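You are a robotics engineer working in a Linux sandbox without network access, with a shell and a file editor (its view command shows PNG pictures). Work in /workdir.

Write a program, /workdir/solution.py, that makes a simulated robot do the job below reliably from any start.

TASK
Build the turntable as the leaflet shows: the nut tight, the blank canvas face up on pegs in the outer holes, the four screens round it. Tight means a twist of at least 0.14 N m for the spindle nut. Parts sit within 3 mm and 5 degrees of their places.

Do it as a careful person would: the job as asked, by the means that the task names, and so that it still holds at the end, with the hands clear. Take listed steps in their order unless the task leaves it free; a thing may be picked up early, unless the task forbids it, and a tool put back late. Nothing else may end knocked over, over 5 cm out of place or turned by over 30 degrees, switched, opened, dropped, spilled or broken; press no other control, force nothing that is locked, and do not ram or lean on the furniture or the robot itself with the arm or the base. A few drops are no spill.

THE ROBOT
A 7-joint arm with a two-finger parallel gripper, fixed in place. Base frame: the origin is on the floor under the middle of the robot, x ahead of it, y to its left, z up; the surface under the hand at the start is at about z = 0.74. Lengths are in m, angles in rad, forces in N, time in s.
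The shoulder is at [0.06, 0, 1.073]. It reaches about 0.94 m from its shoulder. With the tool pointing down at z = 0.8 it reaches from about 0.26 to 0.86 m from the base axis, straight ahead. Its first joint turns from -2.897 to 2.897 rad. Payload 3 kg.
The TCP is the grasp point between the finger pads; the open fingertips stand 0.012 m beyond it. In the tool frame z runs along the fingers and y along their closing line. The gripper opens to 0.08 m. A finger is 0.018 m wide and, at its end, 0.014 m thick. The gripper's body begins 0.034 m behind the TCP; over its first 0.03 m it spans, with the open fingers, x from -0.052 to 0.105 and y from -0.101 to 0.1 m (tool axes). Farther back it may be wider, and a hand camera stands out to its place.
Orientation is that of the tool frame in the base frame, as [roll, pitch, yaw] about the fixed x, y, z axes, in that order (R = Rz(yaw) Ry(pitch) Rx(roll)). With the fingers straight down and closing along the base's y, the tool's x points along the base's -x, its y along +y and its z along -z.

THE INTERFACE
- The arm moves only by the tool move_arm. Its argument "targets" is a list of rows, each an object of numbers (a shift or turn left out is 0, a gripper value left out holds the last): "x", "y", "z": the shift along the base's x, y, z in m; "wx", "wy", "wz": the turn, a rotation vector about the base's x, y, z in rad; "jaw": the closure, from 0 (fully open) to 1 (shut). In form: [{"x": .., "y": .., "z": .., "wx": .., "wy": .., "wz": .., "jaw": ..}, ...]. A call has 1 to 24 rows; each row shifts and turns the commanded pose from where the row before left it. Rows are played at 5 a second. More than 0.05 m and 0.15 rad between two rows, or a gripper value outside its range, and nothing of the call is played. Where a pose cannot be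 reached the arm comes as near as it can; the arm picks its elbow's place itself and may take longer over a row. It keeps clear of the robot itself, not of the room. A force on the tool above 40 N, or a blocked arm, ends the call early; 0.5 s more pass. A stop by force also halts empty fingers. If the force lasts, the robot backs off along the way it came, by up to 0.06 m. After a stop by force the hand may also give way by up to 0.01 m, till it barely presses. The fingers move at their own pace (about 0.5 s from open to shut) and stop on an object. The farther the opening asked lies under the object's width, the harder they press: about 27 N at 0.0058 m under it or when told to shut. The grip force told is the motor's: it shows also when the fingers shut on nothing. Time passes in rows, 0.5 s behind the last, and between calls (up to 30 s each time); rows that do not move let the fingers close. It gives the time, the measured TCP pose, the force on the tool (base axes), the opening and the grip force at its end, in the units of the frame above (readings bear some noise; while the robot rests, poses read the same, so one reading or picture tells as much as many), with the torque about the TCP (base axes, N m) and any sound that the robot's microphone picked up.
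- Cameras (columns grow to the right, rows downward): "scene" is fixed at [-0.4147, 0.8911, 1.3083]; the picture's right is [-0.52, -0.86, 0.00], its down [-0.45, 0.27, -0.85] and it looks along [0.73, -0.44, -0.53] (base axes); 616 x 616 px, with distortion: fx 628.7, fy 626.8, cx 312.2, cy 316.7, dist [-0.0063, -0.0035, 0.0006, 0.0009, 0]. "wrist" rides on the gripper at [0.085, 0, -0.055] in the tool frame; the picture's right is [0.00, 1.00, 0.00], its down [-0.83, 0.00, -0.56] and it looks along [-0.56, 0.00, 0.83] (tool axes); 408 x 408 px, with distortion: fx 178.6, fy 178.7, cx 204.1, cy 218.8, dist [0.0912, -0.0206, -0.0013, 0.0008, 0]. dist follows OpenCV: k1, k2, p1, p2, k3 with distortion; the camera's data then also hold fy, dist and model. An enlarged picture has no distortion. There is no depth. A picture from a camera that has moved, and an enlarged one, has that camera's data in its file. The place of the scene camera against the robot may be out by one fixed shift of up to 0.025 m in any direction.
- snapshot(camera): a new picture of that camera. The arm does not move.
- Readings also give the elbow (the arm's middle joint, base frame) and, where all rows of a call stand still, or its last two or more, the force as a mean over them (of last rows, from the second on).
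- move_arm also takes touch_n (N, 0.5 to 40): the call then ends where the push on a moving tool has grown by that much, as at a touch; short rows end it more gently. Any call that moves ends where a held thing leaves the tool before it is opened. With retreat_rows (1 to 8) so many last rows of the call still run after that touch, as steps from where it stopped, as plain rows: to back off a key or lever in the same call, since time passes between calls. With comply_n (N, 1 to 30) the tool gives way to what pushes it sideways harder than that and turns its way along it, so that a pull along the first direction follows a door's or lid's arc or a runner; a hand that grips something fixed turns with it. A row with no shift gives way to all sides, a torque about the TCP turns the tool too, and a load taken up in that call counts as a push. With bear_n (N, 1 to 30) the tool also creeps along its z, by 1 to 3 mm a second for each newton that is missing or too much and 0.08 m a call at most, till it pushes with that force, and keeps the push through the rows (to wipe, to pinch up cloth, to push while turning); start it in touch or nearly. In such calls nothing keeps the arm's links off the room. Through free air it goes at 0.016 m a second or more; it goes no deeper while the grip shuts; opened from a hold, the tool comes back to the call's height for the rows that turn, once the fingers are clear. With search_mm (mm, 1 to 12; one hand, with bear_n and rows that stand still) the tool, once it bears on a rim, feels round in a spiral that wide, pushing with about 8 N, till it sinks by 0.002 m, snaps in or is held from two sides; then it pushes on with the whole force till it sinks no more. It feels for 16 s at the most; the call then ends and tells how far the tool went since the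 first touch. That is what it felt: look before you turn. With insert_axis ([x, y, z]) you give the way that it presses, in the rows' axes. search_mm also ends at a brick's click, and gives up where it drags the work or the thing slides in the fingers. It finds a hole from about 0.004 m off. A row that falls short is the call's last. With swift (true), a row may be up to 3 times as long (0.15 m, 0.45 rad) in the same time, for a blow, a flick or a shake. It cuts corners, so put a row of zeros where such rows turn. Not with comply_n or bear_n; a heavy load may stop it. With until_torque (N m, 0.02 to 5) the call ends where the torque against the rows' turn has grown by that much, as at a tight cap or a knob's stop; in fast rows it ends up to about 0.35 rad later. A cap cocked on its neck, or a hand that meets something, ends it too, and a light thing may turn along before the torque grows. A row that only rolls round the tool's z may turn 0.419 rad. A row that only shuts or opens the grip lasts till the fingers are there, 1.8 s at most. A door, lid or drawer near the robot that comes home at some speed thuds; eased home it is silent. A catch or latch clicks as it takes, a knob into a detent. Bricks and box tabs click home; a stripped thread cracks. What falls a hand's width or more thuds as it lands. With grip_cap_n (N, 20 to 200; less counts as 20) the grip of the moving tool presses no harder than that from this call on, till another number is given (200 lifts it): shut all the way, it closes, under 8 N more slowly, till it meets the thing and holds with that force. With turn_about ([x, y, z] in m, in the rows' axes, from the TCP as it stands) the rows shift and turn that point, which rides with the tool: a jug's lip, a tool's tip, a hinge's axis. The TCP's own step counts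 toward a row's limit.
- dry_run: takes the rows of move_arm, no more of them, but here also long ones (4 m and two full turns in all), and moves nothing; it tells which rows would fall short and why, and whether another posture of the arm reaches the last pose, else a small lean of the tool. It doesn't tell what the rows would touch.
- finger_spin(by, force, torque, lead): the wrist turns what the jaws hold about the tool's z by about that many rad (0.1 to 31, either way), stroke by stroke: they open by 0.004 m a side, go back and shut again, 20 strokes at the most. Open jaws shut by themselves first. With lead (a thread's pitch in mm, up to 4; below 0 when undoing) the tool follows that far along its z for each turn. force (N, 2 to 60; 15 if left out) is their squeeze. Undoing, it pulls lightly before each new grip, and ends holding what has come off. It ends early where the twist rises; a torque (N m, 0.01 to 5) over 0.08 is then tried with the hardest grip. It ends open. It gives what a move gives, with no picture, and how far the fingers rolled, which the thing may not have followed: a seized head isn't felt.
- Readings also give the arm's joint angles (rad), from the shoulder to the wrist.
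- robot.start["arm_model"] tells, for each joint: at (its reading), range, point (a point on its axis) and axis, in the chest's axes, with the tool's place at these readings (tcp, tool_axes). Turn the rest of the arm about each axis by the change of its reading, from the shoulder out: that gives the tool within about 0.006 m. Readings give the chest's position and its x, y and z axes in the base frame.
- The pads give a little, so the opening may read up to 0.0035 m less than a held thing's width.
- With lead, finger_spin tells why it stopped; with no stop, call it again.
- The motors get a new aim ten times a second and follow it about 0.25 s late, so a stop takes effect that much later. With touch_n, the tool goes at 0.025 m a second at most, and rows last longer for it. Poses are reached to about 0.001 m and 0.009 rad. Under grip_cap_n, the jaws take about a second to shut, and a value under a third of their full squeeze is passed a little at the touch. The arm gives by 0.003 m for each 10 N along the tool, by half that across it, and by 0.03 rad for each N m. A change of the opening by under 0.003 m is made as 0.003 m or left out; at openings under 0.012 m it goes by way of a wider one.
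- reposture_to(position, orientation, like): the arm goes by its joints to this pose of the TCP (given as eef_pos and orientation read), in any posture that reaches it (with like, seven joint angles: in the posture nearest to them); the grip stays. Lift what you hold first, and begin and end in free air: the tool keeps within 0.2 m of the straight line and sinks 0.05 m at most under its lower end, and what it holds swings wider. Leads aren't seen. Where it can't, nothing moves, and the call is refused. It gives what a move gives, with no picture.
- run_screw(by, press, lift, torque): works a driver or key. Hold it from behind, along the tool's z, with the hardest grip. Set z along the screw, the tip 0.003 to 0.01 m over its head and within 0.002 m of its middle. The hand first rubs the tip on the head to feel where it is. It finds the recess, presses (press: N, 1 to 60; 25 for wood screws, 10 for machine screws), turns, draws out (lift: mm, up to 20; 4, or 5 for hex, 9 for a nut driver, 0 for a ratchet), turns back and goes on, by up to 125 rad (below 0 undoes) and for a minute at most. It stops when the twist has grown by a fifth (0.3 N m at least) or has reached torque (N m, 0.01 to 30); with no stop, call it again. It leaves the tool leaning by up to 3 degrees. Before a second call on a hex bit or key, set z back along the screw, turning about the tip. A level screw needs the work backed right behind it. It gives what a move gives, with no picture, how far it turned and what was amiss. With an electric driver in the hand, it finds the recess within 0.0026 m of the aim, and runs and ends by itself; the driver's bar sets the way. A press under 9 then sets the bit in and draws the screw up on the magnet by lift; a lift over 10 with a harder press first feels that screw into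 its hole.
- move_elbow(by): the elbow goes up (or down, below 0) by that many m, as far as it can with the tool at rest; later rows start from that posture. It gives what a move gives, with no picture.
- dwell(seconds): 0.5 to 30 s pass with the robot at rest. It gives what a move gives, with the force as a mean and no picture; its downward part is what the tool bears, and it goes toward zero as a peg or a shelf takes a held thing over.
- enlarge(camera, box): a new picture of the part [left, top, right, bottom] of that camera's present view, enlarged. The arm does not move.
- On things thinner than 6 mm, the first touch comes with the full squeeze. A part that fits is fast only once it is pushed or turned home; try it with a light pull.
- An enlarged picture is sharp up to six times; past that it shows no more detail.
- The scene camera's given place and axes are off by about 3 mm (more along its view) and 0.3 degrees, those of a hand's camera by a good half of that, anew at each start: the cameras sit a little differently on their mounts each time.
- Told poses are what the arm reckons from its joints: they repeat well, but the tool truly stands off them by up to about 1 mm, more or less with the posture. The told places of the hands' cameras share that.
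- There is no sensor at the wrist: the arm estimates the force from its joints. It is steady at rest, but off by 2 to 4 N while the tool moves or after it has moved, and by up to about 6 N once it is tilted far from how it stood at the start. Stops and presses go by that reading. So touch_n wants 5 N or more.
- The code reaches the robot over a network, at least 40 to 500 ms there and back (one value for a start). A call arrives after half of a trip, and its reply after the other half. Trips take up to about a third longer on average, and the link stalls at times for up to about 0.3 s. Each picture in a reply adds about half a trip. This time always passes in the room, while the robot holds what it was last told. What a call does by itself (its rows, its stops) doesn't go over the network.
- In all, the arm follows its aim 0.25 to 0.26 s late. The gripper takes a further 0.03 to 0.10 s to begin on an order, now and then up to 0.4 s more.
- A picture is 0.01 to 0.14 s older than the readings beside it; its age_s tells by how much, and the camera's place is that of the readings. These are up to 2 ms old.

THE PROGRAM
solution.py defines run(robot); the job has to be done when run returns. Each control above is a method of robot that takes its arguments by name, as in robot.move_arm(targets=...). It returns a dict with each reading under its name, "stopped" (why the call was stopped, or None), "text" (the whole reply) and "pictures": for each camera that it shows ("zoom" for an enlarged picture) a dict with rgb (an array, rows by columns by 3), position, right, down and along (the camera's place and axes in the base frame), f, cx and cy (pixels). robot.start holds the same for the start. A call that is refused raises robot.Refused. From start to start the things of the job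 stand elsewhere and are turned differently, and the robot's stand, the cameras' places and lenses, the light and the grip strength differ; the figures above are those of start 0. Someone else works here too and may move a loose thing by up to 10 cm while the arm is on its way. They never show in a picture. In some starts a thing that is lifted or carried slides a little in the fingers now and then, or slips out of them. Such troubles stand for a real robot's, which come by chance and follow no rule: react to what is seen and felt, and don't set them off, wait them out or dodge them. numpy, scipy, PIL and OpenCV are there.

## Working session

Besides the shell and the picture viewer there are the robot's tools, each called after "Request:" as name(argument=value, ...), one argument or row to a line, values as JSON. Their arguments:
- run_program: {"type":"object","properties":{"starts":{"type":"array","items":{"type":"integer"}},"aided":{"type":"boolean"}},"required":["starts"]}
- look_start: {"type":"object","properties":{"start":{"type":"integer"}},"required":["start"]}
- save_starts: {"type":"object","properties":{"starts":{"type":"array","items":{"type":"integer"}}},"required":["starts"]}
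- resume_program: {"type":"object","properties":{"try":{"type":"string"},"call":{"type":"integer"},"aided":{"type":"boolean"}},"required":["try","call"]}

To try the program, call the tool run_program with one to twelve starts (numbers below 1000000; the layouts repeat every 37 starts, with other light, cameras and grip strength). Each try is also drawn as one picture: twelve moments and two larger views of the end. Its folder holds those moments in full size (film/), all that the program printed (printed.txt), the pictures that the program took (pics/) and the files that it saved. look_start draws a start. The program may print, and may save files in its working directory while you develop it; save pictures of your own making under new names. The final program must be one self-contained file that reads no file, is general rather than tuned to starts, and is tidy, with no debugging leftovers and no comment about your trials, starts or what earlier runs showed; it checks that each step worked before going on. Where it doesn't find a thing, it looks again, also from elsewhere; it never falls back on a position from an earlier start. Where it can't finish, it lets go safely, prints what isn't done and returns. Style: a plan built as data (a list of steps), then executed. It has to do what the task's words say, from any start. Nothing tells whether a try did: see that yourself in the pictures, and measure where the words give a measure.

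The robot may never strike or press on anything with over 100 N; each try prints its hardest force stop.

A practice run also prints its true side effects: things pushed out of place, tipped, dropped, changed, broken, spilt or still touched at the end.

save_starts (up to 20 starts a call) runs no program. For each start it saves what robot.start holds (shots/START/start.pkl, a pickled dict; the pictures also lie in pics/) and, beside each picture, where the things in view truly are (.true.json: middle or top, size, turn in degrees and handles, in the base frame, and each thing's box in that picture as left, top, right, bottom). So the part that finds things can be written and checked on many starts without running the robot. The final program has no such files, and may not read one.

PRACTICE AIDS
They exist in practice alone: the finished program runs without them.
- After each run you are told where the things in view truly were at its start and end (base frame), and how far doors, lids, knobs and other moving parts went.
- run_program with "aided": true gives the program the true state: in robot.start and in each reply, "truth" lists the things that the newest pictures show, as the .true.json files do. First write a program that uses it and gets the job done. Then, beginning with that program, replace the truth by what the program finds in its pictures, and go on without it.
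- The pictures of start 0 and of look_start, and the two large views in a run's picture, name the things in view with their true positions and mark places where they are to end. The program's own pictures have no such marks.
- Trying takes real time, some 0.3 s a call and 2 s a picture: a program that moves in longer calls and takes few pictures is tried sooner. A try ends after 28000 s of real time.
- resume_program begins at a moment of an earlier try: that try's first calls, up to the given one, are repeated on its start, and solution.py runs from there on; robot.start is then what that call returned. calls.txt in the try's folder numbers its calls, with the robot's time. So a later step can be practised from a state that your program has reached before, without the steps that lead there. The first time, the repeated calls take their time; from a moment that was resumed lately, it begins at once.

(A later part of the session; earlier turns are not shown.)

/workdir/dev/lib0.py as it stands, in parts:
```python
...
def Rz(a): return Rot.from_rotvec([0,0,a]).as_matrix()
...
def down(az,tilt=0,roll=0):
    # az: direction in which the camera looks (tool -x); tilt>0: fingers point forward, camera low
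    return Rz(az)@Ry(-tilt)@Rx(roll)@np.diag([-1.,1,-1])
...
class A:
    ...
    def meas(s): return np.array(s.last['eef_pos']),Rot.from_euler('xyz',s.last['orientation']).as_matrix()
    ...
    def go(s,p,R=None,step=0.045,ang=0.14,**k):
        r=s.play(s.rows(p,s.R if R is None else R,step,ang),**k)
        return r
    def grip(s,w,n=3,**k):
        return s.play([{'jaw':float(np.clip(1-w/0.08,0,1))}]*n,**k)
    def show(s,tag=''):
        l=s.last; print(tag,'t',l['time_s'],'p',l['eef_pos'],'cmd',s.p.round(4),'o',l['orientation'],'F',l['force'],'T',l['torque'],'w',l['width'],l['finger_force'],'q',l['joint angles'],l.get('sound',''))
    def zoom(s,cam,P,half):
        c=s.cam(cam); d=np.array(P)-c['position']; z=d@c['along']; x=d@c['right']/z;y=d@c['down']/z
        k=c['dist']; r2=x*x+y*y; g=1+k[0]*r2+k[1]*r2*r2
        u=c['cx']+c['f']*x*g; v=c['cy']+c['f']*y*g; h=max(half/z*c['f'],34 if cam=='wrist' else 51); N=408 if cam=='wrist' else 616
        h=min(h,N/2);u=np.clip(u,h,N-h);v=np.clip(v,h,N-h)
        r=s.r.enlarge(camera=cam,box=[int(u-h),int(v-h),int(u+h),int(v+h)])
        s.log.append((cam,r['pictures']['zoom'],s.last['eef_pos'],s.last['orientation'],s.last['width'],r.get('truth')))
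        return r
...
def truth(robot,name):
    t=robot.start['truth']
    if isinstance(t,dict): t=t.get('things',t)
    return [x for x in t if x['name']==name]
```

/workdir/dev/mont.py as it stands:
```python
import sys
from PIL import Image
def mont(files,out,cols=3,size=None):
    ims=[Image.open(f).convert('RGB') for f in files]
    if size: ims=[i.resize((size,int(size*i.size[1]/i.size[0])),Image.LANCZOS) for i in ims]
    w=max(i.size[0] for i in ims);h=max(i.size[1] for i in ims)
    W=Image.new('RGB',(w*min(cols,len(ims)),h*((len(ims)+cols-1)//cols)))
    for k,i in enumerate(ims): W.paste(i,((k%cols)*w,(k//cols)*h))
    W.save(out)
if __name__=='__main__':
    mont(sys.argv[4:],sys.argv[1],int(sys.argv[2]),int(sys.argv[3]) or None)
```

```bash
cd /workdir; grep -v EXTRA runs/007_start5/printed.txt | head -26;  python3 dev/mont.py dev/m2.png 4 408 $(ls runs/007_start5/pics/*zoom.png | sed -n '1,4p')
```

```text
go 1.7 [ 0.1  0.5 -0.1] [3.43 1.07 3.59] [-0.4, -0.4, -1.5] [-0.03, -0.17, 0.01]
still 3.2 [-0.1  0.3 -0.1] [ 4.62 -2.76  1.6 ] [-0.3, -0.1, -2.0] [-0.02, -0.12, 0.03]
still 5.1 [-0.1  0.3 -0.1] [ 4.62 -2.76  1.6 ] [-0.3, -0.1, -1.9] [-0.01, -0.12, 0.02]
x+0.3 6.2 [-0.4  0.3 -0.1] [ 4.62 -2.76  1.6 ] [-0.3, -0.1, -2.0] [-0.02, -0.11, 0.02]
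x+0.3 7.2 [ 0.2  0.4 -0.1] [ 4.62 -2.76  1.6 ] [-0.1, -0.4, -2.2] [0.06, -0.1, 0.12]
x-0.5 8.3 [-0.2  0.2  0. ] [ 4.62 -2.76  1.6 ] [0.4, -0.3, -2.6] [0.04, 0.0, 0.05]
x+1.0 9.4 [0.  0.1 0.1] [ 4.62 -2.76  1.6 ] [-0.3, 0.0, -2.2] [0.02, -0.11, 0.06]
x-1.0 10.5 [-0.3  0.2 -0.1] [ 4.62 -2.76  1.6 ] [0.2, 0.0, -2.2] [0.01, 0.0, 0.0]
rz+3.0 11.5 [-0.2  0.1 -0.1] [ 4.62 -2.75 -1.4 ] [0.1, 0.1, -2.3] [0.0, -0.01, -0.02]
rz-3.0 12.6 [-0.2  0.1 -0.1] [ 4.62 -2.76  1.6 ] [0.2, 0.1, -2.3] [0.0, -0.01, -0.02]
rz+5.0 13.7 [-0.2  0.1 -0.1] [ 4.62 -2.74 -3.4 ] [0.2, 0.1, -2.3] [0.0, 0.0, -0.02]
dn 16.0 [ 0.1  0.5 -0.3] [ 4.62 -2.74 -3.4 ] [1.0, -0.8, 0.7] [0.03, 0.01, 0.13]
go 18.6 [-0.4 -0.2 -0.6] [-4.74  3.92  5.58] [1.8, -1.4, -1.4] [0.12, 0.03, 0.01]
still 20.1 [-0.2 -0.4 -0.5] [-3.67  4.86  2.58] [1.5, -0.9, -1.6] [0.19, -0.03, -0.01]
still 22.0 [-0.2 -0.4 -0.5] [-3.67  4.86  2.58] [1.3, -0.9, -1.6] [0.19, -0.05, 0.0]
x+0.3 23.1 [-0.5 -0.4 -0.5] [-3.67  4.86  2.58] [1.4, -1.0, -1.5] [0.19, -0.05, 0.0]
x+0.3 24.1 [ 0.1 -0.3 -0.5] [-3.67  4.86  2.58] [1.0, -1.0, -1.9] [0.08, -0.08, 0.11]
x-0.5 25.2 [-0.4 -0.3 -0.2] [-3.74  3.86  1.59] [1.6, -0.6, -1.4] [0.09, -0.05, 0.05]
x+1.0 26.3 [-0.5 -0.5 -0.5] [-3.67  4.86  2.58] [1.4, -0.3, -1.2] [0.0, 0.01, 0.01]
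x-1.0 27.4 [-0.2 -0.3 -0.3] [-1.74  3.72  1.59] [1.7, -0.3, -0.7] [0.12, -0.06, 0.02]
rz+3.0 28.5 [-0.2 -0.4 -0.4] [-3.68  4.85 -0.42] [1.7, -0.3, -0.5] [0.11, -0.06, 0.02]
rz-3.0 29.6 [-0.2 -0.4 -0.4] [-3.67  4.86  2.58] [1.7, -0.3, -0.6] [0.11, -0.06, 0.02]
rz+5.0 30.7 [-0.2 -0.4 -0.4] [-3.68  4.85 -2.42] [1.7, -0.3, -0.5] [0.11, -0.07, 0.01]
dn 32.9 [-0.1 -0.3 -0.5] [-3.68  4.85 -3.42] [0.7, 0.2, -0.3] [-0.06, 0.02, 0.02]
go 36.8 [-0.6  0.  -0.3] [ 0.44 -2.52 -0.59] [0.1, 0.9, -0.1] [-0.09, -0.05, 0.11]
still 38.3 [-1.   0.1 -0.6] [-0.99 -5.15  2.41] [0.3, 0.9, 0.1] [-0.1, -0.02, 0.12]
```

View /workdir/dev/m2.png

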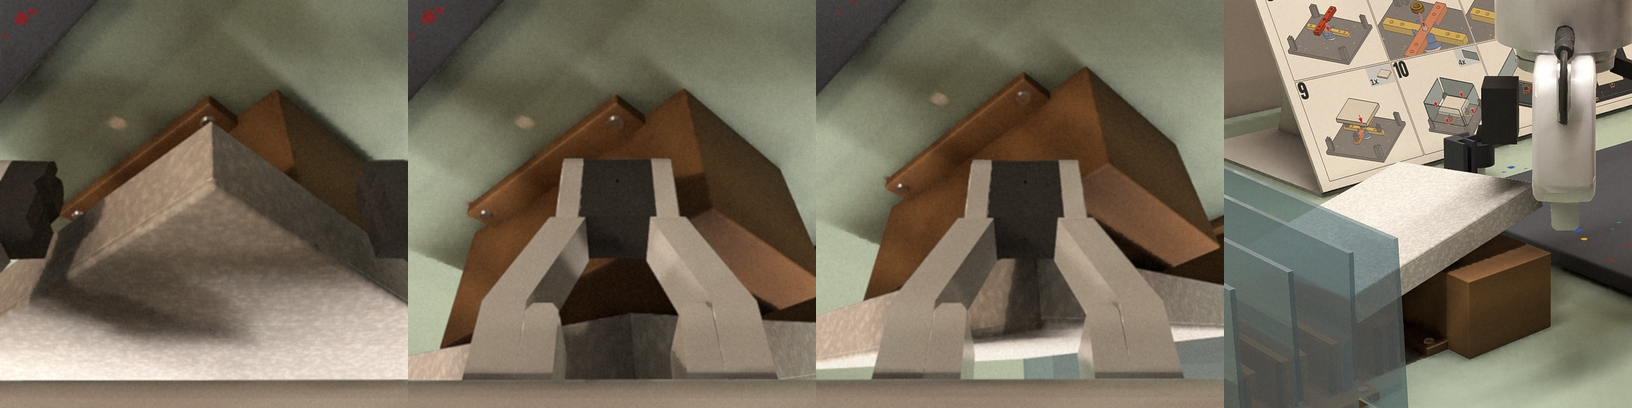

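```bash
cd /workdir; cat > dev/kin.py <<'E'
class Kin:
    def __init__(s,start):
        m=start['arm_model']; c=np.array(start['chest position'])
        s.q0=np.array(m['at']); s.lo,s.hi=np.array(m['range']).T
        s.pt=np.array(m['point'])+c; s.ax=np.array(m['axis']); s.ax/=np.linalg.norm(s.ax,axis=1)[:,None]
        s.tcp=np.array(m['tcp'])+c; s.R0=Rot.from_euler('xyz',start['orientation']).as_matrix()
        s.K=np.array([np.cross(np.eye(3),a) for a in s.ax]); s.K2=s.K@s.K
    def fk(s,q):
        d=q-s.q0; Rs=np.eye(3)+np.sin(d)[:,None,None]*s.K+(1-np.cos(d))[:,None,None]*s.K2
        R=np.eye(3); t=np.zeros(3); P=np.empty((7,3)); Ax=np.empty((7,3))
        for i in range(7):
            P[i]=R@s.pt[i]+t; Ax[i]=R@s.ax[i]; R=R@Rs[i]; t=P[i]-R@s.pt[i]
        return R@s.tcp+t,R@s.R0,P,Ax
    def ik(s,p,R,q,n=60,margin=.05,centre=0.):
        q=np.array(q,float); mid=(s.lo+s.hi)/2; half=(s.hi-s.lo)/2
        for it in range(n):
            pp,RR,P,Ax=s.fk(q)
            e=np.r_[p-pp,.3*Rot.from_matrix(R@RR.T).as_rotvec()]
            if np.linalg.norm(e)<3e-4 and (not centre or it>n*.7): return q
            J=np.r_[np.cross(Ax,pp-P).T,.3*Ax.T]
            Ji=J.T@np.linalg.inv(J@J.T+2e-4*np.eye(6)); dq=Ji@e
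            if centre and it<n*.7:
                g=-((q-mid)/half)**5*centre; dq+=g-Ji@(J@g)
            dq*=min(1,.4/np.abs(dq).max())
            q=np.clip(q+dq,s.lo+margin,s.hi-margin)
        return None
def side(az,pitch,cam):
    # fingers point along az, pitched down by pitch, closing in the vertical plane; cam=+1: camera on the left
    z=Rz(az)@[np.cos(pitch),0,-np.sin(pitch)]; x=Rz(az)@[0,cam,0]
    return np.c_[x,np.cross(z,x),z]
E
cat dev/lib0.py dev/kin.py > dev/L.py; cat > dev/f1.py <<'E'
from L import *
np.set_printoptions(precision=2,suppress=True,linewidth=200)
st=pickle.load(open('../shots/5/start.pkl','rb')); k=Kin(st); rad=np.radians
rng=np.random.default_rng(0)
def best(p,R):
    out=[]
    for i in range(25):
        q=rng.uniform(k.lo,k.hi); q[0]=np.arctan2(p[1],p[0])+rng.normal()*.6; q[1]=rng.uniform(-.3,1); q[2]=rng.normal()*.6
        q=k.ik(p,R,q,centre=.6)
        if q is not None:
            m=np.min(np.minimum(q-k.lo,k.hi-q)); P=k.fk(q)[2]
            if P[3][2]>1.1: out.append((m,q,P[3],P[5]))
    out.sort(key=lambda x:-x[0]); o=[]
    for x in out:
        if all(np.abs(x[1]-y[1]).max()>1.5 for y in o): o.append(x)
    return o[:2]
for ty,u,v in ((45,.498,.345),(45,.548,.295),(45,.648,.345),(0,.498,.245),(0,.648,.245),(0,.548,.445)):
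  for cam in (1,-1):
    p=Rz(rad(ty))@[u-.063,v,.83]
    for x in best(p,side(rad(ty),rad(22),cam)): print('pick',ty,u,v,cam,'%.2f'%x[0],*x[1:])
for ty,u,v in ((45,.47,.09),(45,.56,.06),(45,.68,.09),(0,.51,0),(0,.635,-.025)):
  for d in (0,90,-90):
   for cam in (1,-1):
    p=Rz(rad(ty))@[u,v,.85]-Rz(rad(ty+d))@[.063,0,0]
    for x in best(p,side(rad(ty+d),rad(15),cam))[:1]: print('place',ty,u,v,'dir',d,cam,'%.2f'%x[0],*x[1:])
E
cd dev; time python3 f1.py
```

```text
pick 45 0.498 0.345 1 0.71 [ 1.6   0.48  0.18  2.33 -2.02  1.08 -1.94] [0.04 0.22 1.32] [-0.03  0.41  0.98]
pick 45 0.498 0.345 1 0.05 [ 2.74  1.19 -0.72  2.14  1.55 -0.53  1.65] [-0.21  0.17  1.13] [-0.09  0.39  0.83]
pick 45 0.498 0.345 -1 0.70 [ 1.47  0.49  0.32  2.33 -2.05  1.14  1.17] [0.06 0.22 1.31] [-0.03  0.41  0.98]
pick 45 0.498 0.345 -1 0.05 [ 2.74  1.19 -0.72  2.15  1.55 -0.53 -1.49] [-0.21  0.17  1.13] [-0.09  0.39  0.83]
pick 45 0.548 0.295 1 0.70 [ 1.63  0.46 -0.01  2.34 -2.16  0.97 -1.87] [0.05 0.21 1.32] [0.04 0.42 0.99]
pick 45 0.548 0.295 -1 0.67 [ 1.4   0.47  0.21  2.35 -2.19  1.05  1.22] [0.08 0.21 1.32] [0.04 0.42 0.98]
pick 45 0.648 0.345 1 0.75 [ 1.69  0.66 -0.18  1.97 -2.11  0.78 -1.98] [0.04 0.26 1.27] [0.08 0.52 0.98]
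pick 45 0.648 0.345 -1 0.70 [ 1.49  0.65  0.03  1.99 -2.16  0.86  1.1 ] [0.08 0.26 1.28] [0.08 0.51 0.98]
pick 0 0.498 0.245 1 0.46 [-1.04 -0.84  2.01  2.57 -2.2   0.48 -1.22] [-0.01  0.26  1.26] [0.27 0.28 0.98]
pick 0 0.498 0.245 1 0.39 [ 1.54  0.38 -0.67  2.65 -2.21  0.89 -1.58] [0.12 0.18 1.34] [0.28 0.24 0.99]
pick 0 0.498 0.245 -1 0.39 [-1.29 -0.54  2.2   2.62 -2.19  0.73  1.69] [0.07 0.21 1.32] [0.28 0.26 0.99]
pick 0 0.498 0.245 -1 0.36 [ 0.97  0.29 -0.14  2.67 -2.25  1.04  1.45] [0.17 0.13 1.35] [0.28 0.23 0.99]
pick 0 0.648 0.245 1 0.43 [ 1.14  0.57 -0.56  2.28 -2.43  0.72 -1.58] [0.2  0.19 1.3 ] [0.43 0.24 0.99]
pick 0 0.648 0.245 -1 0.39 [ 0.49  0.47  0.06  2.32 -2.47  0.91  1.31] [0.25 0.11 1.32] [0.43 0.22 0.99]
pick 0 0.548 0.445 1 0.96 [ 1.69  0.77 -0.75  2.08 -1.7   0.59 -1.92] [0.08 0.27 1.26] [0.32 0.41 0.98]
pick 0 0.548 0.445 -1 0.93 [ 1.14  0.59 -0.15  2.1  -1.89  0.92  1.14] [0.17 0.22 1.29] [0.32 0.41 0.98]
pick 0 0.548 0.445 -1 0.08 [ 1.86  1.29 -0.77  1.76  1.98 -0.5  -2.01] [0.03 0.32 1.1 ] [0.26 0.48 0.83]
place 45 0.47 0.09 dir 0 1 0.10 [ 1.74  0.19 -0.32  2.93 -2.5   1.25 -1.54] [0.06 0.14 1.37] [0.1  0.23 0.99]
place 45 0.47 0.09 dir 0 -1 0.09 [ 1.34  0.17  0.05  2.94 -2.53  1.29  1.55] [0.09 0.13 1.37] [0.1  0.22 0.99]
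place 45 0.47 0.09 dir 90 1 0.69 [ 1.23  0.59 -0.71  2.34  1.44  1.73 -1.31] [0.19 0.2  1.3 ] [0.42 0.21 0.99]
place 45 0.47 0.09 dir 90 -1 0.26 [ 1.35  0.66 -0.84  2.34  1.49  1.81  1.82] [0.17 0.22 1.29] [0.42 0.21 0.99]
place 45 0.47 0.09 dir -90 1 1.02 [ 1.44  0.71  0.11  1.87 -0.83  1.75 -1.94] [0.08 0.27 1.26] [0.08 0.54 0.98]
place 45 0.47 0.09 dir -90 -1 0.99 [ 1.77  0.72 -0.24  1.89 -0.68  1.63  1.09] [0.03 0.27 1.26] [0.07 0.54 0.98]
place 45 0.56 0.06 dir 0 1 0.21 [-0.58 -0.9   2.02  2.66 -2.65  0.81 -0.86] [-0.13  0.21  1.24] [0.14 0.31 0.97]
place 45 0.56 0.06 dir 0 -1 0.08 [ 1.2   0.26 -0.07  2.75 -2.78  1.17  1.54] [0.12 0.15 1.36] [0.19 0.27 0.99]
place 45 0.56 0.06 dir 90 1 1.00 [ 1.04  0.72 -0.59  2.03  1.44  1.76 -1.18] [0.23 0.2  1.26] [0.5  0.24 0.98]
place 45 0.56 0.06 dir 90 -1 0.12 [ 1.16  0.79 -0.72  2.03  1.51  1.85  1.96] [0.22 0.22 1.25] [0.5  0.24 0.98]
place 45 0.56 0.06 dir -90 1 0.91 [ 1.52  0.82 -0.12  1.68 -0.85  1.67 -2.13] [0.09 0.29 1.23] [0.15 0.58 0.98]
place 45 0.56 0.06 dir -90 -1 0.92 [ 1.44  0.81 -0.03  1.67 -0.89  1.7   1.04] [0.1  0.28 1.23] [0.15 0.58 0.98]
place 45 0.68 0.09 dir 0 1 0.11 [ 1.64  0.52 -0.52  2.34 -2.75  0.9  -1.46] [0.09 0.22 1.31] [0.24 0.38 0.99]
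place 45 0.68 0.09 dir 0 -1 0.05 [ 0.92  0.45  0.15  2.36 -2.81  1.01  1.39] [0.18 0.18 1.32] [0.26 0.36 0.99]
place 45 0.68 0.09 dir 90 1 0.88 [ 0.6   0.85 -0.    1.62  1.26  1.48 -0.91] [0.3  0.16 1.22] [0.55 0.33 0.97]
place 45 0.68 0.09 dir -90 1 0.53 [ 1.39  1.2  -0.03  0.97 -0.98  1.86 -2.38] [0.12 0.32 1.11] [0.2  0.67 0.96]
place 45 0.68 0.09 dir -90 -1 0.53 [ 1.38  1.2  -0.02  0.97 -0.98  1.86  0.76] [0.12 0.32 1.11] [0.2  0.67 0.96]
place 0 0.51 0 dir 0 1 0.11 [ 1.89  1.15 -1.03  2.92 -2.68  0.98 -0.46] [0.03 0.31 1.16] [0.26 0.08 0.94]
place 0 0.51 0 dir 0 -1 0.12 [-1.89  1.17  1.03  2.92  2.68  0.98  0.44] [ 0.03 -0.31  1.16] [ 0.26 -0.08  0.94]
place 0 0.51 0 dir 90 1 0.95 [ 0.1   0.72 -0.67  2.09  1.24  1.86 -1.31] [ 0.32 -0.02  1.27] [ 0.49 -0.24  0.99]
place 0 0.51 0 dir 90 -1 0.30 [ 0.37  0.94 -0.98  2.07  1.41  2.11  1.77] [0.35 0.04 1.22] [ 0.49 -0.24  0.99]
place 0 0.51 0 dir -90 1 0.95 [-0.09  0.72  0.66  2.09 -1.23  1.86 -1.83] [0.32 0.03 1.27] [0.49 0.24 0.99]
place 0 0.51 0 dir -90 -1 0.91 [ 0.63  0.58 -0.11  2.12 -0.95  1.51  1.16] [0.26 0.13 1.29] [0.48 0.24 0.98]
place 0 0.635 -0.025 dir 90 1 0.89 [-0.39  0.83 -0.1   1.64  1.1   1.69 -1.01] [ 0.32 -0.12  1.22] [ 0.59 -0.27  0.98]
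place 0 0.635 -0.025 dir -90 1 0.95 [ 0.39  0.78 -0.    1.74 -1.1   1.58 -2.14] [0.32 0.11 1.24] [0.59 0.22 0.98]
place 0 0.635 -0.025 dir -90 -1 0.95 [ 0.34  0.78  0.07  1.74 -1.14  1.61  1.01] [0.32 0.1  1.24] [0.59 0.22 0.98]
real	0m6.857s
user	0m6.986s
sys	0m0.048s
```

```bash
cd /workdir; cat > dev/plot.py <<'E'
import json,pickle,numpy as np,cv2
S=440;CW,CH=300,300
W=np.full((6*CH,7*CW,3),255,np.uint8)
col={'slide ring':(150,150,150),'hub':(220,60,0),'yellow arm':(0,200,230),'orange arm':(0,110,255),'brass collar':(0,130,150),'spindle nut':(0,0,220),'canvas peg':(0,0,0),'turntable base':(90,90,90),'blank canvas':(200,200,200),'splash screen':(200,160,0)}
for s in range(37):
    t=json.load(open(f'shots/{s}/pics/000_scene.true.json'))['things']
    c=[x for x in t if x['name']=='blank canvas'][0]; ty=np.radians(c['yaw']+90)
    R=np.array([[np.cos(ty),np.sin(ty)],[-np.sin(ty),np.cos(ty)]]); o=R@c['centre'][:2]
    im=np.full((CH,CW,3),255,np.uint8)
    def px(p):
        q=(R@np.array(p).T).T-o; return np.stack([-q[...,1]*S-60,150-q[...,0]*S],-1)
    for x in t:
        p=np.array(x['centre'][:2]); a=np.radians(x['yaw']); e=np.array([[np.cos(a),np.sin(a)],[-np.sin(a),np.cos(a)]])
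        if 'arm' in x['name'] or x['name'] in('turntable base',):
            cv2.polylines(im,[np.int32(px(p+(np.array([[1,1],[1,-1],[-1,-1],[-1,1]])*x['size'][:2]/2)@e))],True,col[x['name']],1 if 'base' in x['name'] else 2)
        elif x['name'] not in('blank canvas','splash screen'):
            cv2.circle(im,tuple(np.int32(px(p))),int(x['size'][0]/2*S),(200,0,200) if x['tilt']>45 else (0,160,0) if x['centre'][2]>.768 else col[x['name']],-1)
    cv2.circle(im,tuple(np.int32(px([.06,0]))),int(.78*S),(0,200,0),1)
    cv2.putText(im,str(s),(5,18),0,.6,(0,0,0),2); cv2.rectangle(im,(0,0),(CW,CH),(0,0,0))
    W[(s//7)*CH:(s//7+1)*CH,(s%7)*CW:(s%7+1)*CW]=im
    b=[x for x in t if x['name']=='turntable base'][0]
    print(s,'base rel',((R@b['centre'][:2]-o)*1e3).round(),'far',[(x['name'],round(np.hypot(x['centre'][0]-.06,x['centre'][1]),3),x['tilt']) for x in t if np.hypot(x['centre'][0]-.06,x['centre'][1])>.775 and 'screen' not in x['name']], 'H',[tuple(((R@x['centre'][:2]-o)*1e3).round().astype(int).tolist()) for x in t if x['name']=='canvas peg' and x['centre'][2]>.768])
cv2.imwrite('dev/m.png',W)
E
python3 dev/plot.py
```

```text
0 base rel [  36. -233.] far [] H []
1 base rel [  -7. -250.] far [] H [(110, -583)]
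2 base rel [   2. -243.] far [('hub', np.float64(0.845), 0)] H [(110, -528), (110, -581)]
3 base rel [  27. -255.] far [('spindle nut', np.float64(0.791), 0)] H [(110, -528)]
4 base rel [  34. -267.] far [('brass collar', np.float64(0.816), 0)] H [(110, -582)]
5 base rel [   5. -245.] far [] H []
6 base rel [ -43. -233.] far [('yellow arm', np.float64(0.804), 0)] H [(110, -582)]
7 base rel [  -9. -267.] far [('hub', np.float64(0.825), 0), ('canvas peg', np.float64(0.802), 0)] H []
8 base rel [ -13. -235.] far [('orange arm', np.float64(0.789), 0)] H []
9 base rel [  40. -248.] far [('yellow arm', np.float64(0.778), 0)] H [(110, -582)]
10 base rel [  60. -233.] far [('canvas peg', np.float64(0.801), 0), ('spindle nut', np.float64(0.776), 0)] H []
11 base rel [  -4. -239.] far [('yellow arm', np.float64(0.788), 0)] H [(110, -528)]
12 base rel [   5. -245.] far [('canvas peg', np.float64(0.793), 0)] H [(110, -528)]
13 base rel [ -33. -242.] far [] H [(110, -582)]
14 base rel [  22. -233.] far [('canvas peg', np.float64(0.788), 0)] H []
15 base rel [  36. -252.] far [] H [(110, -528), (110, -583)]
16 base rel [  -1. -266.] far [] H []
17 base rel [   4. -245.] far [] H [(110, -528)]
18 base rel [ -30. -237.] far [('canvas peg', np.float64(0.792), 0)] H []
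19 base rel [ -28. -257.] far [] H [(110, -528)]
20 base rel [ -18. -252.] far [] H []
21 base rel [  48. -239.] far [] H []
22 base rel [  37. -256.] far [('yellow arm', np.float64(0.82), 0)] H [(110, -528)]
23 base rel [   5. -245.] far [] H []
24 base rel [  12. -239.] far [('canvas peg', np.float64(0.795), 0)] H []
25 base rel [   5. -245.] far [] H [(110, -583)]
26 base rel [   6. -245.] far [('canvas peg', np.float64(0.798), 0)] H [(110, -528)]
27 base rel [  -8. -235.] far [('brass collar', np.float64(0.831), 0)] H []
28 base rel [ -35. -238.] far [('canvas peg', np.float64(0.828), 0)] H [(110, -582)]
29 base rel [ -33. -256.] far [] H [(110, -528)]
30 base rel [  17. -246.] far [('canvas peg', np.float64(0.84), 0)] H []
31 base rel [ -13. -270.] far [('orange arm', np.float64(0.866), 0), ('canvas peg', np.float64(0.775), 0), ('canvas peg', np.float64(0.89), 0), ('spindle nut', np.float64(0.78), 0)] H [(110, -528), (110, -582)]
32 base rel [  49. -233.] far [] H []
33 base rel [  -2. -235.] far [] H [(110, -581)]
34 base rel [  18. -233.] far [] H [(110, -528), (110, -635)]
35 base rel [   5. -245.] far [] H [(110, -528), (110, -583)]
36 base rel [ -29. -252.] far [] H []
```

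View /workdir/dev/m.png

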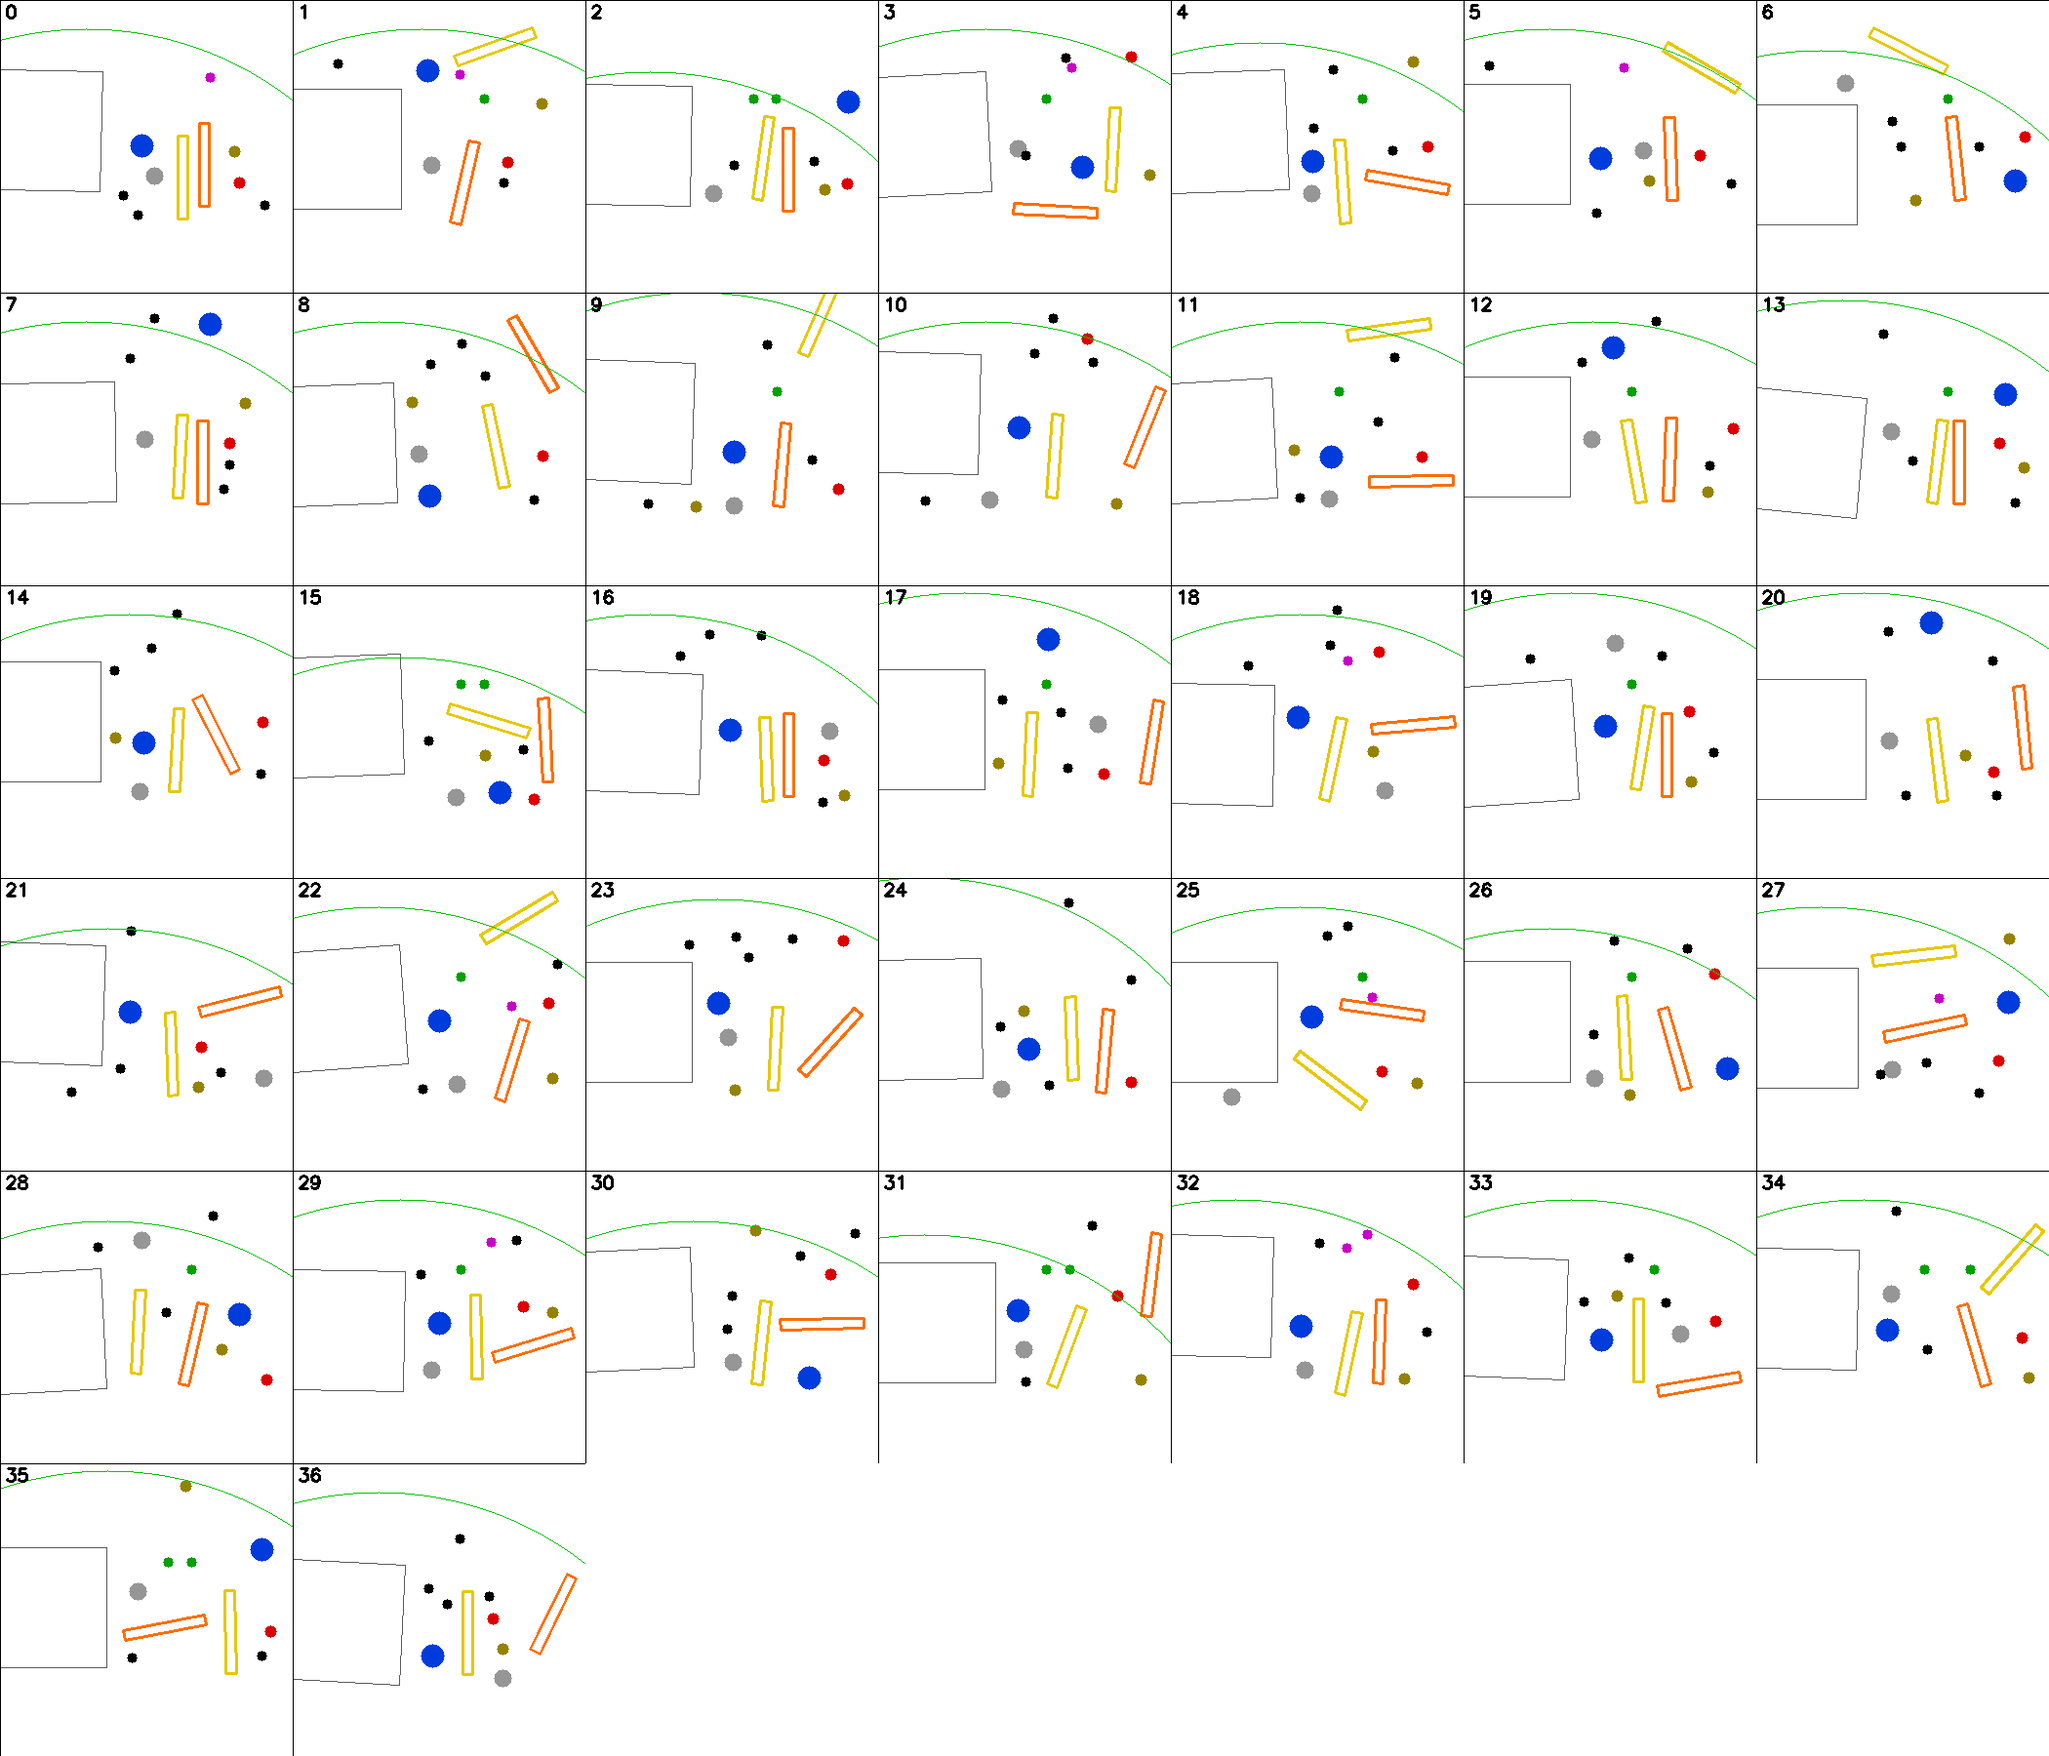

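```bash
cd /workdir; cat > dev/e4.py <<'E'
def run(robot):
    a=A(robot); rad=np.radians
    np.set_printoptions(precision=4,suppress=True)
    b=truth(robot,'turntable base')[0]; c=np.array(b['centre']); by=rad(b['yaw'])
    def near(x,ref,per): return ref+(x-ref+per/2)%per-per/2
    azb=near(by,np.arctan2(c[1],c[0]),np.pi/2)
    def tr(n):
        r=a.zoom('scene',c,.11); return [(x['centre'],x['yaw'],x['tilt'],x['foot_top_z']) for x in r['truth'] if x['name']==n]
    def fine(P):
        for i in range(2):
            e=np.array(P)-a.meas()[0]
            if np.linalg.norm(e[:2])>.0004: a.go(a.p+e)
    def pick(P,az,w,z):
        a.go(np.r_[a.p[:2],.88]); a.go(np.r_[P[:2],.88],down(az)); a.grip(w,1)
        a.go(np.r_[P[:2],z+.02]); fine(np.r_[P[:2],z+.02]); a.go(a.p-[0,0,.02],step=.01); off=a.meas()[0]-np.r_[P[:2],0]
        a.grip(0,1,grip_cap_n=30); a.show('  grip'); a.go(np.r_[a.p[:2],.88]); a.show('  up'); a.zoom('wrist',a.p,.04)
    def place(P,az,z0,z1,w):
        a.go(np.r_[P[:2],.88],down(az)); a.go(np.r_[P[:2],z0]); fine(np.r_[P[:2],z0]); a.zoom('wrist',a.p+[0,0,-.01],.04); a.show('  hover')
        r=a.go(a.p+[0,0,z1-z0],step=.005,touch_n=7); a.show('  down')
        if a.meas()[0][2]>z1+.004:
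            r=robot.move_arm(targets=[{}]*3,bear_n=8,search_mm=4); a.last=r; print(r['text']); a.p,a.R=a.meas()
            r=a.go(np.r_[a.p[:2],z1],step=.005,touch_n=7); a.show('  down2')
        if w: a.grip(w,1); a.go(np.r_[a.p[:2],.88])
    def T(n,i=0): o=truth(robot,n)[i]; return np.array(o['centre']),rad(o['yaw']),np.arctan2(o['centre'][1],o['centre'][0]-.06)
    P,y,az=T('slide ring'); pick(P,azb,.06,.754); place(c,azb,.835,.783,.056); print(tr('slide ring'))
    P,y,az=T('hub'); pick(P,near(y,az,np.pi/2),.075,.757); place(c,azb,.838,.783,.07); print(tr('hub'))
    P,y,az=T('yellow arm'); az=near(y,az,np.pi); pick(P+Rz(az)@[.042,0,0],az,.04,.754); place(c+Rz(azb)@[.042,0,0],azb,.835,.786,.036); print(tr('yellow arm'))
    P,y,az=T('orange arm'); az=near(y,az,np.pi); pick(P+Rz(az)@[.042,0,0],az,.04,.754); a2=azb+np.pi/2; place(c+Rz(a2)@[.042,0,0],a2,.835,.786,.036); print(tr('orange arm'))
    P,y,az=T('brass collar'); pick(P,az,.045,.7535); place(c,azb,.835,.800,.04); print(tr('brass collar'))
    P,y,az=T('spindle nut'); pick(P,az,.045,.755); place(c,azb,.835,.81,0); print(tr('spindle nut'))
    a.last=r=robot.finger_spin(by=20,force=15,torque=.2,lead=1.25); print(r['text']); a.p,a.R=a.meas();print(tr('spindle nut'),tr('yellow arm'))
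    a.zoom('wrist',a.p,.04)
    pickle.dump(a.log,open('log.pkl','wb'))
E
cat dev/lib0.py dev/e4.py > solution.py
```

```text
(no output)
```

Request:
run_program(
  starts=[20],
  aided=true,
)

```text
start 20: the program ran to its end; ended at 267 s after 120 calls; force stops 0; side effects: none; picture: runs/008_start20/film.png
truly, at the start (base frame, m): turntable base middle [0.273, 0.405, 0.776], turned -45.0 degrees; slide ring middle [0.41, 0.265, 0.746], turned -64.0 degrees; hub middle [0.672, 0.39, 0.756], turned 34.0 degrees; yellow arm middle [0.456, 0.154, 0.747], turned 52.0 degrees; orange arm middle [0.65, 0.067, 0.747], turned -129.0 degrees; brass collar middle [0.509, 0.116, 0.744], turned -138.0 degrees; canvas peg middle [0.345, 0.147, 0.763], turned -21.0 degrees; canvas peg middle [0.586, 0.447, 0.763], turned -16.0 degrees; canvas peg middle [0.495, -0.003, 0.763], turned -29.0 degrees; canvas peg middle [0.71, 0.226, 0.763], turned -43.0 degrees; blank canvas middle [0.108, 0.596, 0.798], turned -45.0 degrees; splash screen middle [-0.043, 0.747, 0.799], turned 45.0 degrees; splash screen middle [-0.02, 0.725, 0.799], turned 45.0 degrees; splash screen middle [0.004, 0.701, 0.799], turned 45.0 degrees; splash screen middle [0.025, 0.68, 0.799], turned 45.0 degrees; spindle nut middle [0.528, 0.042, 0.748], turned -176.0 degrees
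truly, at the end (base frame, m): turntable base middle [0.273, 0.405, 0.776], turned -45.0 degrees; slide ring middle [0.273, 0.405, 0.76], turned -60.0 degrees; hub middle [0.274, 0.405, 0.782], turned 47.0 degrees; yellow arm middle [0.274, 0.405, 0.787], turned 46.0 degrees; orange arm middle [0.274, 0.405, 0.787], turned -42.0 degrees; brass collar middle [0.273, 0.405, 0.798], turned -107.0 degrees; canvas peg middle [0.345, 0.147, 0.763], turned -21.0 degrees; canvas peg middle [0.586, 0.447, 0.763], turned -16.0 degrees; canvas peg middle [0.495, -0.003, 0.763], turned -29.0 degrees; canvas peg middle [0.71, 0.226, 0.763], turned -43.0 degrees; blank canvas middle [0.108, 0.596, 0.798], turned -45.0 degrees; splash screen middle [-0.043, 0.747, 0.799], turned 45.0 degrees; splash screen middle [-0.02, 0.725, 0.799], turned 45.0 degrees; splash screen middle [0.004, 0.701, 0.799], turned 45.0 degrees; splash screen middle [0.025, 0.68, 0.799], turned 45.0 degrees; spindle nut middle [0.273, 0.405, 0.816], turned -73.0 degrees
3 0.0423 0.7546] o [-3.141, 0.002, -3.051] F [-1.6, 0.4, 0.4] T [0.0, -0.14, -0.03] w 0.0293 24.6 q [0.389, 0.487, -0.223, 2.433, 0.435, 0.251, -0.321] 
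  up t 183.1 p [0.5277, 0.0411, 0.8793] cmd [0.5283 0.0423 0.88  ] o [3.142, 0.002, -3.053] F [-0.5, -0.1, 1.4] T [0.1, -0.06, -0.07] w 0.0293 23.7 q [0.562, 0.127, -0.461, 2.503, 0.113, 0.525, -0.084] 
  hover t 190.9 p [0.2734, 0.4059, 0.8356] cmd [0.2732 0.4058 0.8358] o [3.14, 0.002, -2.358] F [-1.0, -0.1, -0.4] T [-0.03, -0.05, 0.0] w 0.0293 24.3 q [1.094, 0.208, -0.007, 2.538, 0.007, 0.394, 0.298] 
STOP stopped in row 4: the force on the tool changed by as much as was asked; the commanded pose now lies on the row's line, as far along as the tool got
  down t 192.8 p [0.2736, 0.4053, 0.8263] cmd [0.2736 0.4053 0.8263] o [3.14, 0.002, -2.358] F [-2.4, -0.7, 1.6] T [0.12, -0.14, 0.09] w 0.0293 24.5 q [1.091, 0.234, -0.003, 2.538, 0.007, 0.367, 0.297] 
time_s: 198.8
eef_pos: [0.2737, 0.4053, 0.8263]
orientation: [3.138, 0.005, -2.354]
force: [-3.1, 0.8, 1.4]
mean force: [-2.75, -0.54, 9.16]
torque: [-0.04, -0.2, 0.11]
width: 0.0293
finger_force: 25.0
joint angles: [1.082, 0.234, 0.003, 2.539, 0.005, 0.363, 0.293]
elbow: [0.1321, 0.136, 1.3609]
joints allow a turn about the tool's z of: [2.443, -4.712]
the tool went since the first touch: [0.0, 0.0, -0.0001]
chest position: [0.0001, -0.0001, 1.0731]
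chest axes: [[1.0, 0.0, 0.0], [0.0, 1.0, 0.0], [0.0, 0.0, 1.0]]
stopped in row 3: it sank and bears again, or is held from two sides; the commanded pose is now the measured one
STOP stopped in row 2: the force on the tool changed by as much as was asked; the commanded pose now lies on the row's line, as far along as the tool got
  down2 t 200.0 p [0.2737, 0.4053, 0.8263] cmd [0.2737 0.4053 0.8263] o [3.138, 0.005, -2.354] F [-2.3, 1.0, 1.3] T [-0.03, -0.22, 0.12] w 0.0293 24.3 q [1.082, 0.234, 0.003, 2.539, 0.003, 0.363, 0.293] 
[([0.273, 0.405, 0.819], -135.0, 0, [0.812, 0.827])]
time_s: 265.6
eef_pos: [0.2733, 0.4047, 0.8236]
orientation: [3.138, -0.004, 1.824]
force: [-0.4, -0.5, 1.1]
mean force: [-0.41, -0.65, 1.11]
torque: [0.03, 0.02, 0.11]
width: 0.0455
finger_force: 0.0
joint angles: [1.754, 0.304, -0.595, 2.522, 0.447, 0.396, 2.082]
elbow: [0.0759, 0.1649, 1.354]
chest position: [0.0001, -0.0001, 1.0731]
chest axes: [[1.0, 0.0, 0.0], [0.0, 1.0, 0.0], [0.0, 0.0, 1.0]]
fingers rolled: 17.802
strokes: 7
[([0.273, 0.405, 0.816], -73.0, 0, [0.808, 0.823])] [([0.274, 0.405, 0.787], 46.0, 0, [0.78, 0.794])]
```

```bash
cd /workdir; grep -v EXTRA runs/008_start20/printed.txt | head -48 | cut -c1-175 | sed 's/cmd \[[^]]*\]//; s/ q \[.*//';  python3 dev/mont.py dev/m2.png 5 370 $(ls runs/008_start20/pics/*zoom.png | sed -n '1,2p;4,5p;7,8p;10,11p;13,14p;16,20p')
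```

```text
  grip t 11.7 p [0.4095, 0.2649, 0.7537]  o [3.14, 0.0, -2.359] F [0.7, -0.3, 0.6] T [0.02, 0.14, -0.01] w 0.04 24.7
  up t 13.0 p [0.4099, 0.2646, 0.8801]  o [3.142, 0.0, -2.358] F [-1.5, -1.5, 0.3] T [0.27, -0.12, -0.07] w 0.04 24.1
  hover t 18.2 p [0.2733, 0.4052, 0.835]  o [3.141, 0.0, -2.36] F [-1.2, -0.6, 1.1] T [0.09, -0.05, -0.19] w 0.04 25.0
  down t 21.6 p [0.2731, 0.4048, 0.7826]  o [3.141, 0.0, -2.36] F [-0.7, -1.4, 0.6] T [0.14, 0.15, -0.07] w 0.04 24.3
[([0.273, 0.405, 0.76], -60.0, 0, [0.754, 0.766])]
  grip t 36.3 p [0.6722, 0.3907, 0.756]  o [-3.14, 0.0, -2.552] F [0.4, -0.2, 1.6] T [-0.02, 0.13, -0.02] w 0.0574 25.0
  up t 37.6 p [0.6723, 0.3903, 0.8804]  o [-3.14, -0.002, -2.552] F [-1.7, -0.2, -0.1] T [0.09, -0.17, -0.16] w 0.0574 24.5
  hover t 41.5 p [0.273, 0.4049, 0.8387]  o [-3.142, -0.002, -2.36] F [-0.3, -0.2, 2.8] T [0.09, -0.01, 0.07] w 0.0574 24.5
  down t 44.8 p [0.2734, 0.4051, 0.7831]  o [-3.14, -0.003, -2.36] F [-1.6, 0.2, 0.1] T [-0.03, -0.26, -0.04] w 0.0574 24.7
[([0.273, 0.405, 0.782], 46.0, 0, [0.766, 0.798])]
  grip t 59.2 p [0.4813, 0.187, 0.7538]  o [3.141, 0.0, -2.238] F [-1.1, -0.8, 2.0] T [0.1, -0.16, 0.0] w 0.0235 24.9
  up t 60.6 p [0.4809, 0.1865, 0.8807]  o [3.141, 0.0, -2.238] F [-0.6, -0.2, -0.7] T [0.16, -0.04, 0.01] w 0.0235 24.3
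  hover t 66.9 p [0.3029, 0.435, 0.8348]  o [-3.139, 0.0, -2.353] F [0.2, -1.0, -0.7] T [0.17, 0.1, -0.08] w 0.0235 24.4
STOP stopped in row 10: the force on the tool changed by as much as was asked; the commanded pose now lies on the row's line, as far along as the tool got
  down t 70.2 p [0.3024, 0.4348, 0.794]  o [-3.14, -0.004, -2.351] F [-1.3, 0.5, 2.6] T [-0.06, -0.09, -0.03] w 0.0235 24.7
time_s: 87.3
eef_pos: [0.3037, 0.4323, 0.7933]
orientation: [3.134, -0.011, -2.409]
force: [11.6, 3.7, 5.6]
mean force: [-0.19, 0.14, 7.75]
torque: [0.13, -0.19, 0.07]
width: 0.0235
finger_force: 24.7
joint angles: [1.225, 0.403, -0.145, 2.384, 0.185, 0.37, 0.187]
elbow: [0.1393, 0.1831, 1.3319]
joints allow a turn about the tool's z of: [2.443, -4.712]
the tool went since the first touch: [0.0011, -0.0023, -0.0002]
chest position: [0.0003, -0.0001, 1.0731]
chest axes: [[1.0, 0.0, -0.0002], [0.0, 1.0, 0.0], [0.0002, 0.0, 1.0]]
STOP stopped in row 2: the force on the tool changed by as much as was asked; the commanded pose now lies on the row's line, as far along as the tool got
  down2 t 88.6 p [0.3037, 0.4326, 0.7933]  o [3.133, -0.013, -2.409] F [-1.5, -0.2, 2.5] T [0.18, -0.14, -0.06] w 0.0235 24.8
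[([0.273, 0.405, 0.787], 45.0, 0, [0.78, 0.794])]
  grip t 103.5 p [0.6769, 0.1001, 0.7539]  o [-3.142, 0.0, -2.255] F [-0.6, 0.3, 2.7] T [0.19, 0.04, -0.14] w 0.0238 24.9
  up t 104.9 p [0.6759, 0.0998, 0.8799]  o [3.14, -0.002, -2.255] F [-1.1, 0.3, 1.6] T [-0.06, -0.02, 0.04] w 0.0238 24.6
  hover t 113.3 p [0.2432, 0.4345, 0.8346]  o [-3.142, 0.0, -0.787] F [-0.4, 0.6, 0.9] T [0.12, 0.1, 0.0] w 0.0238 25.4
STOP stopped in row 10: the force on the tool changed by as much as was asked; the commanded pose now lies on the row's line, as far along as the tool got
  down t 116.5 p [0.2436, 0.4346, 0.794]  o [-3.142, 0.0, -0.787] F [-1.6, -1.0, 1.7] T [0.19, -0.07, 0.04] w 0.0238 25.0
time_s: 133.9
eef_pos: [0.2425, 0.4337, 0.793]
orientation: [-3.138, -0.007, -0.771]
force: [-0.3, 6.6, 9.1]
mean force: [-0.93, -0.29, 7.49]
torque: [0.12, 0.27, 0.04]
width: 0.0238
finger_force: 25.0
joint angles: [1.087, 0.356, 0.07, 2.478, -0.103, 0.309, -1.117]
elbow: [0.142, 0.1689, 1.341]
joints allow a turn about the tool's z of: [4.014, -3.142]
```

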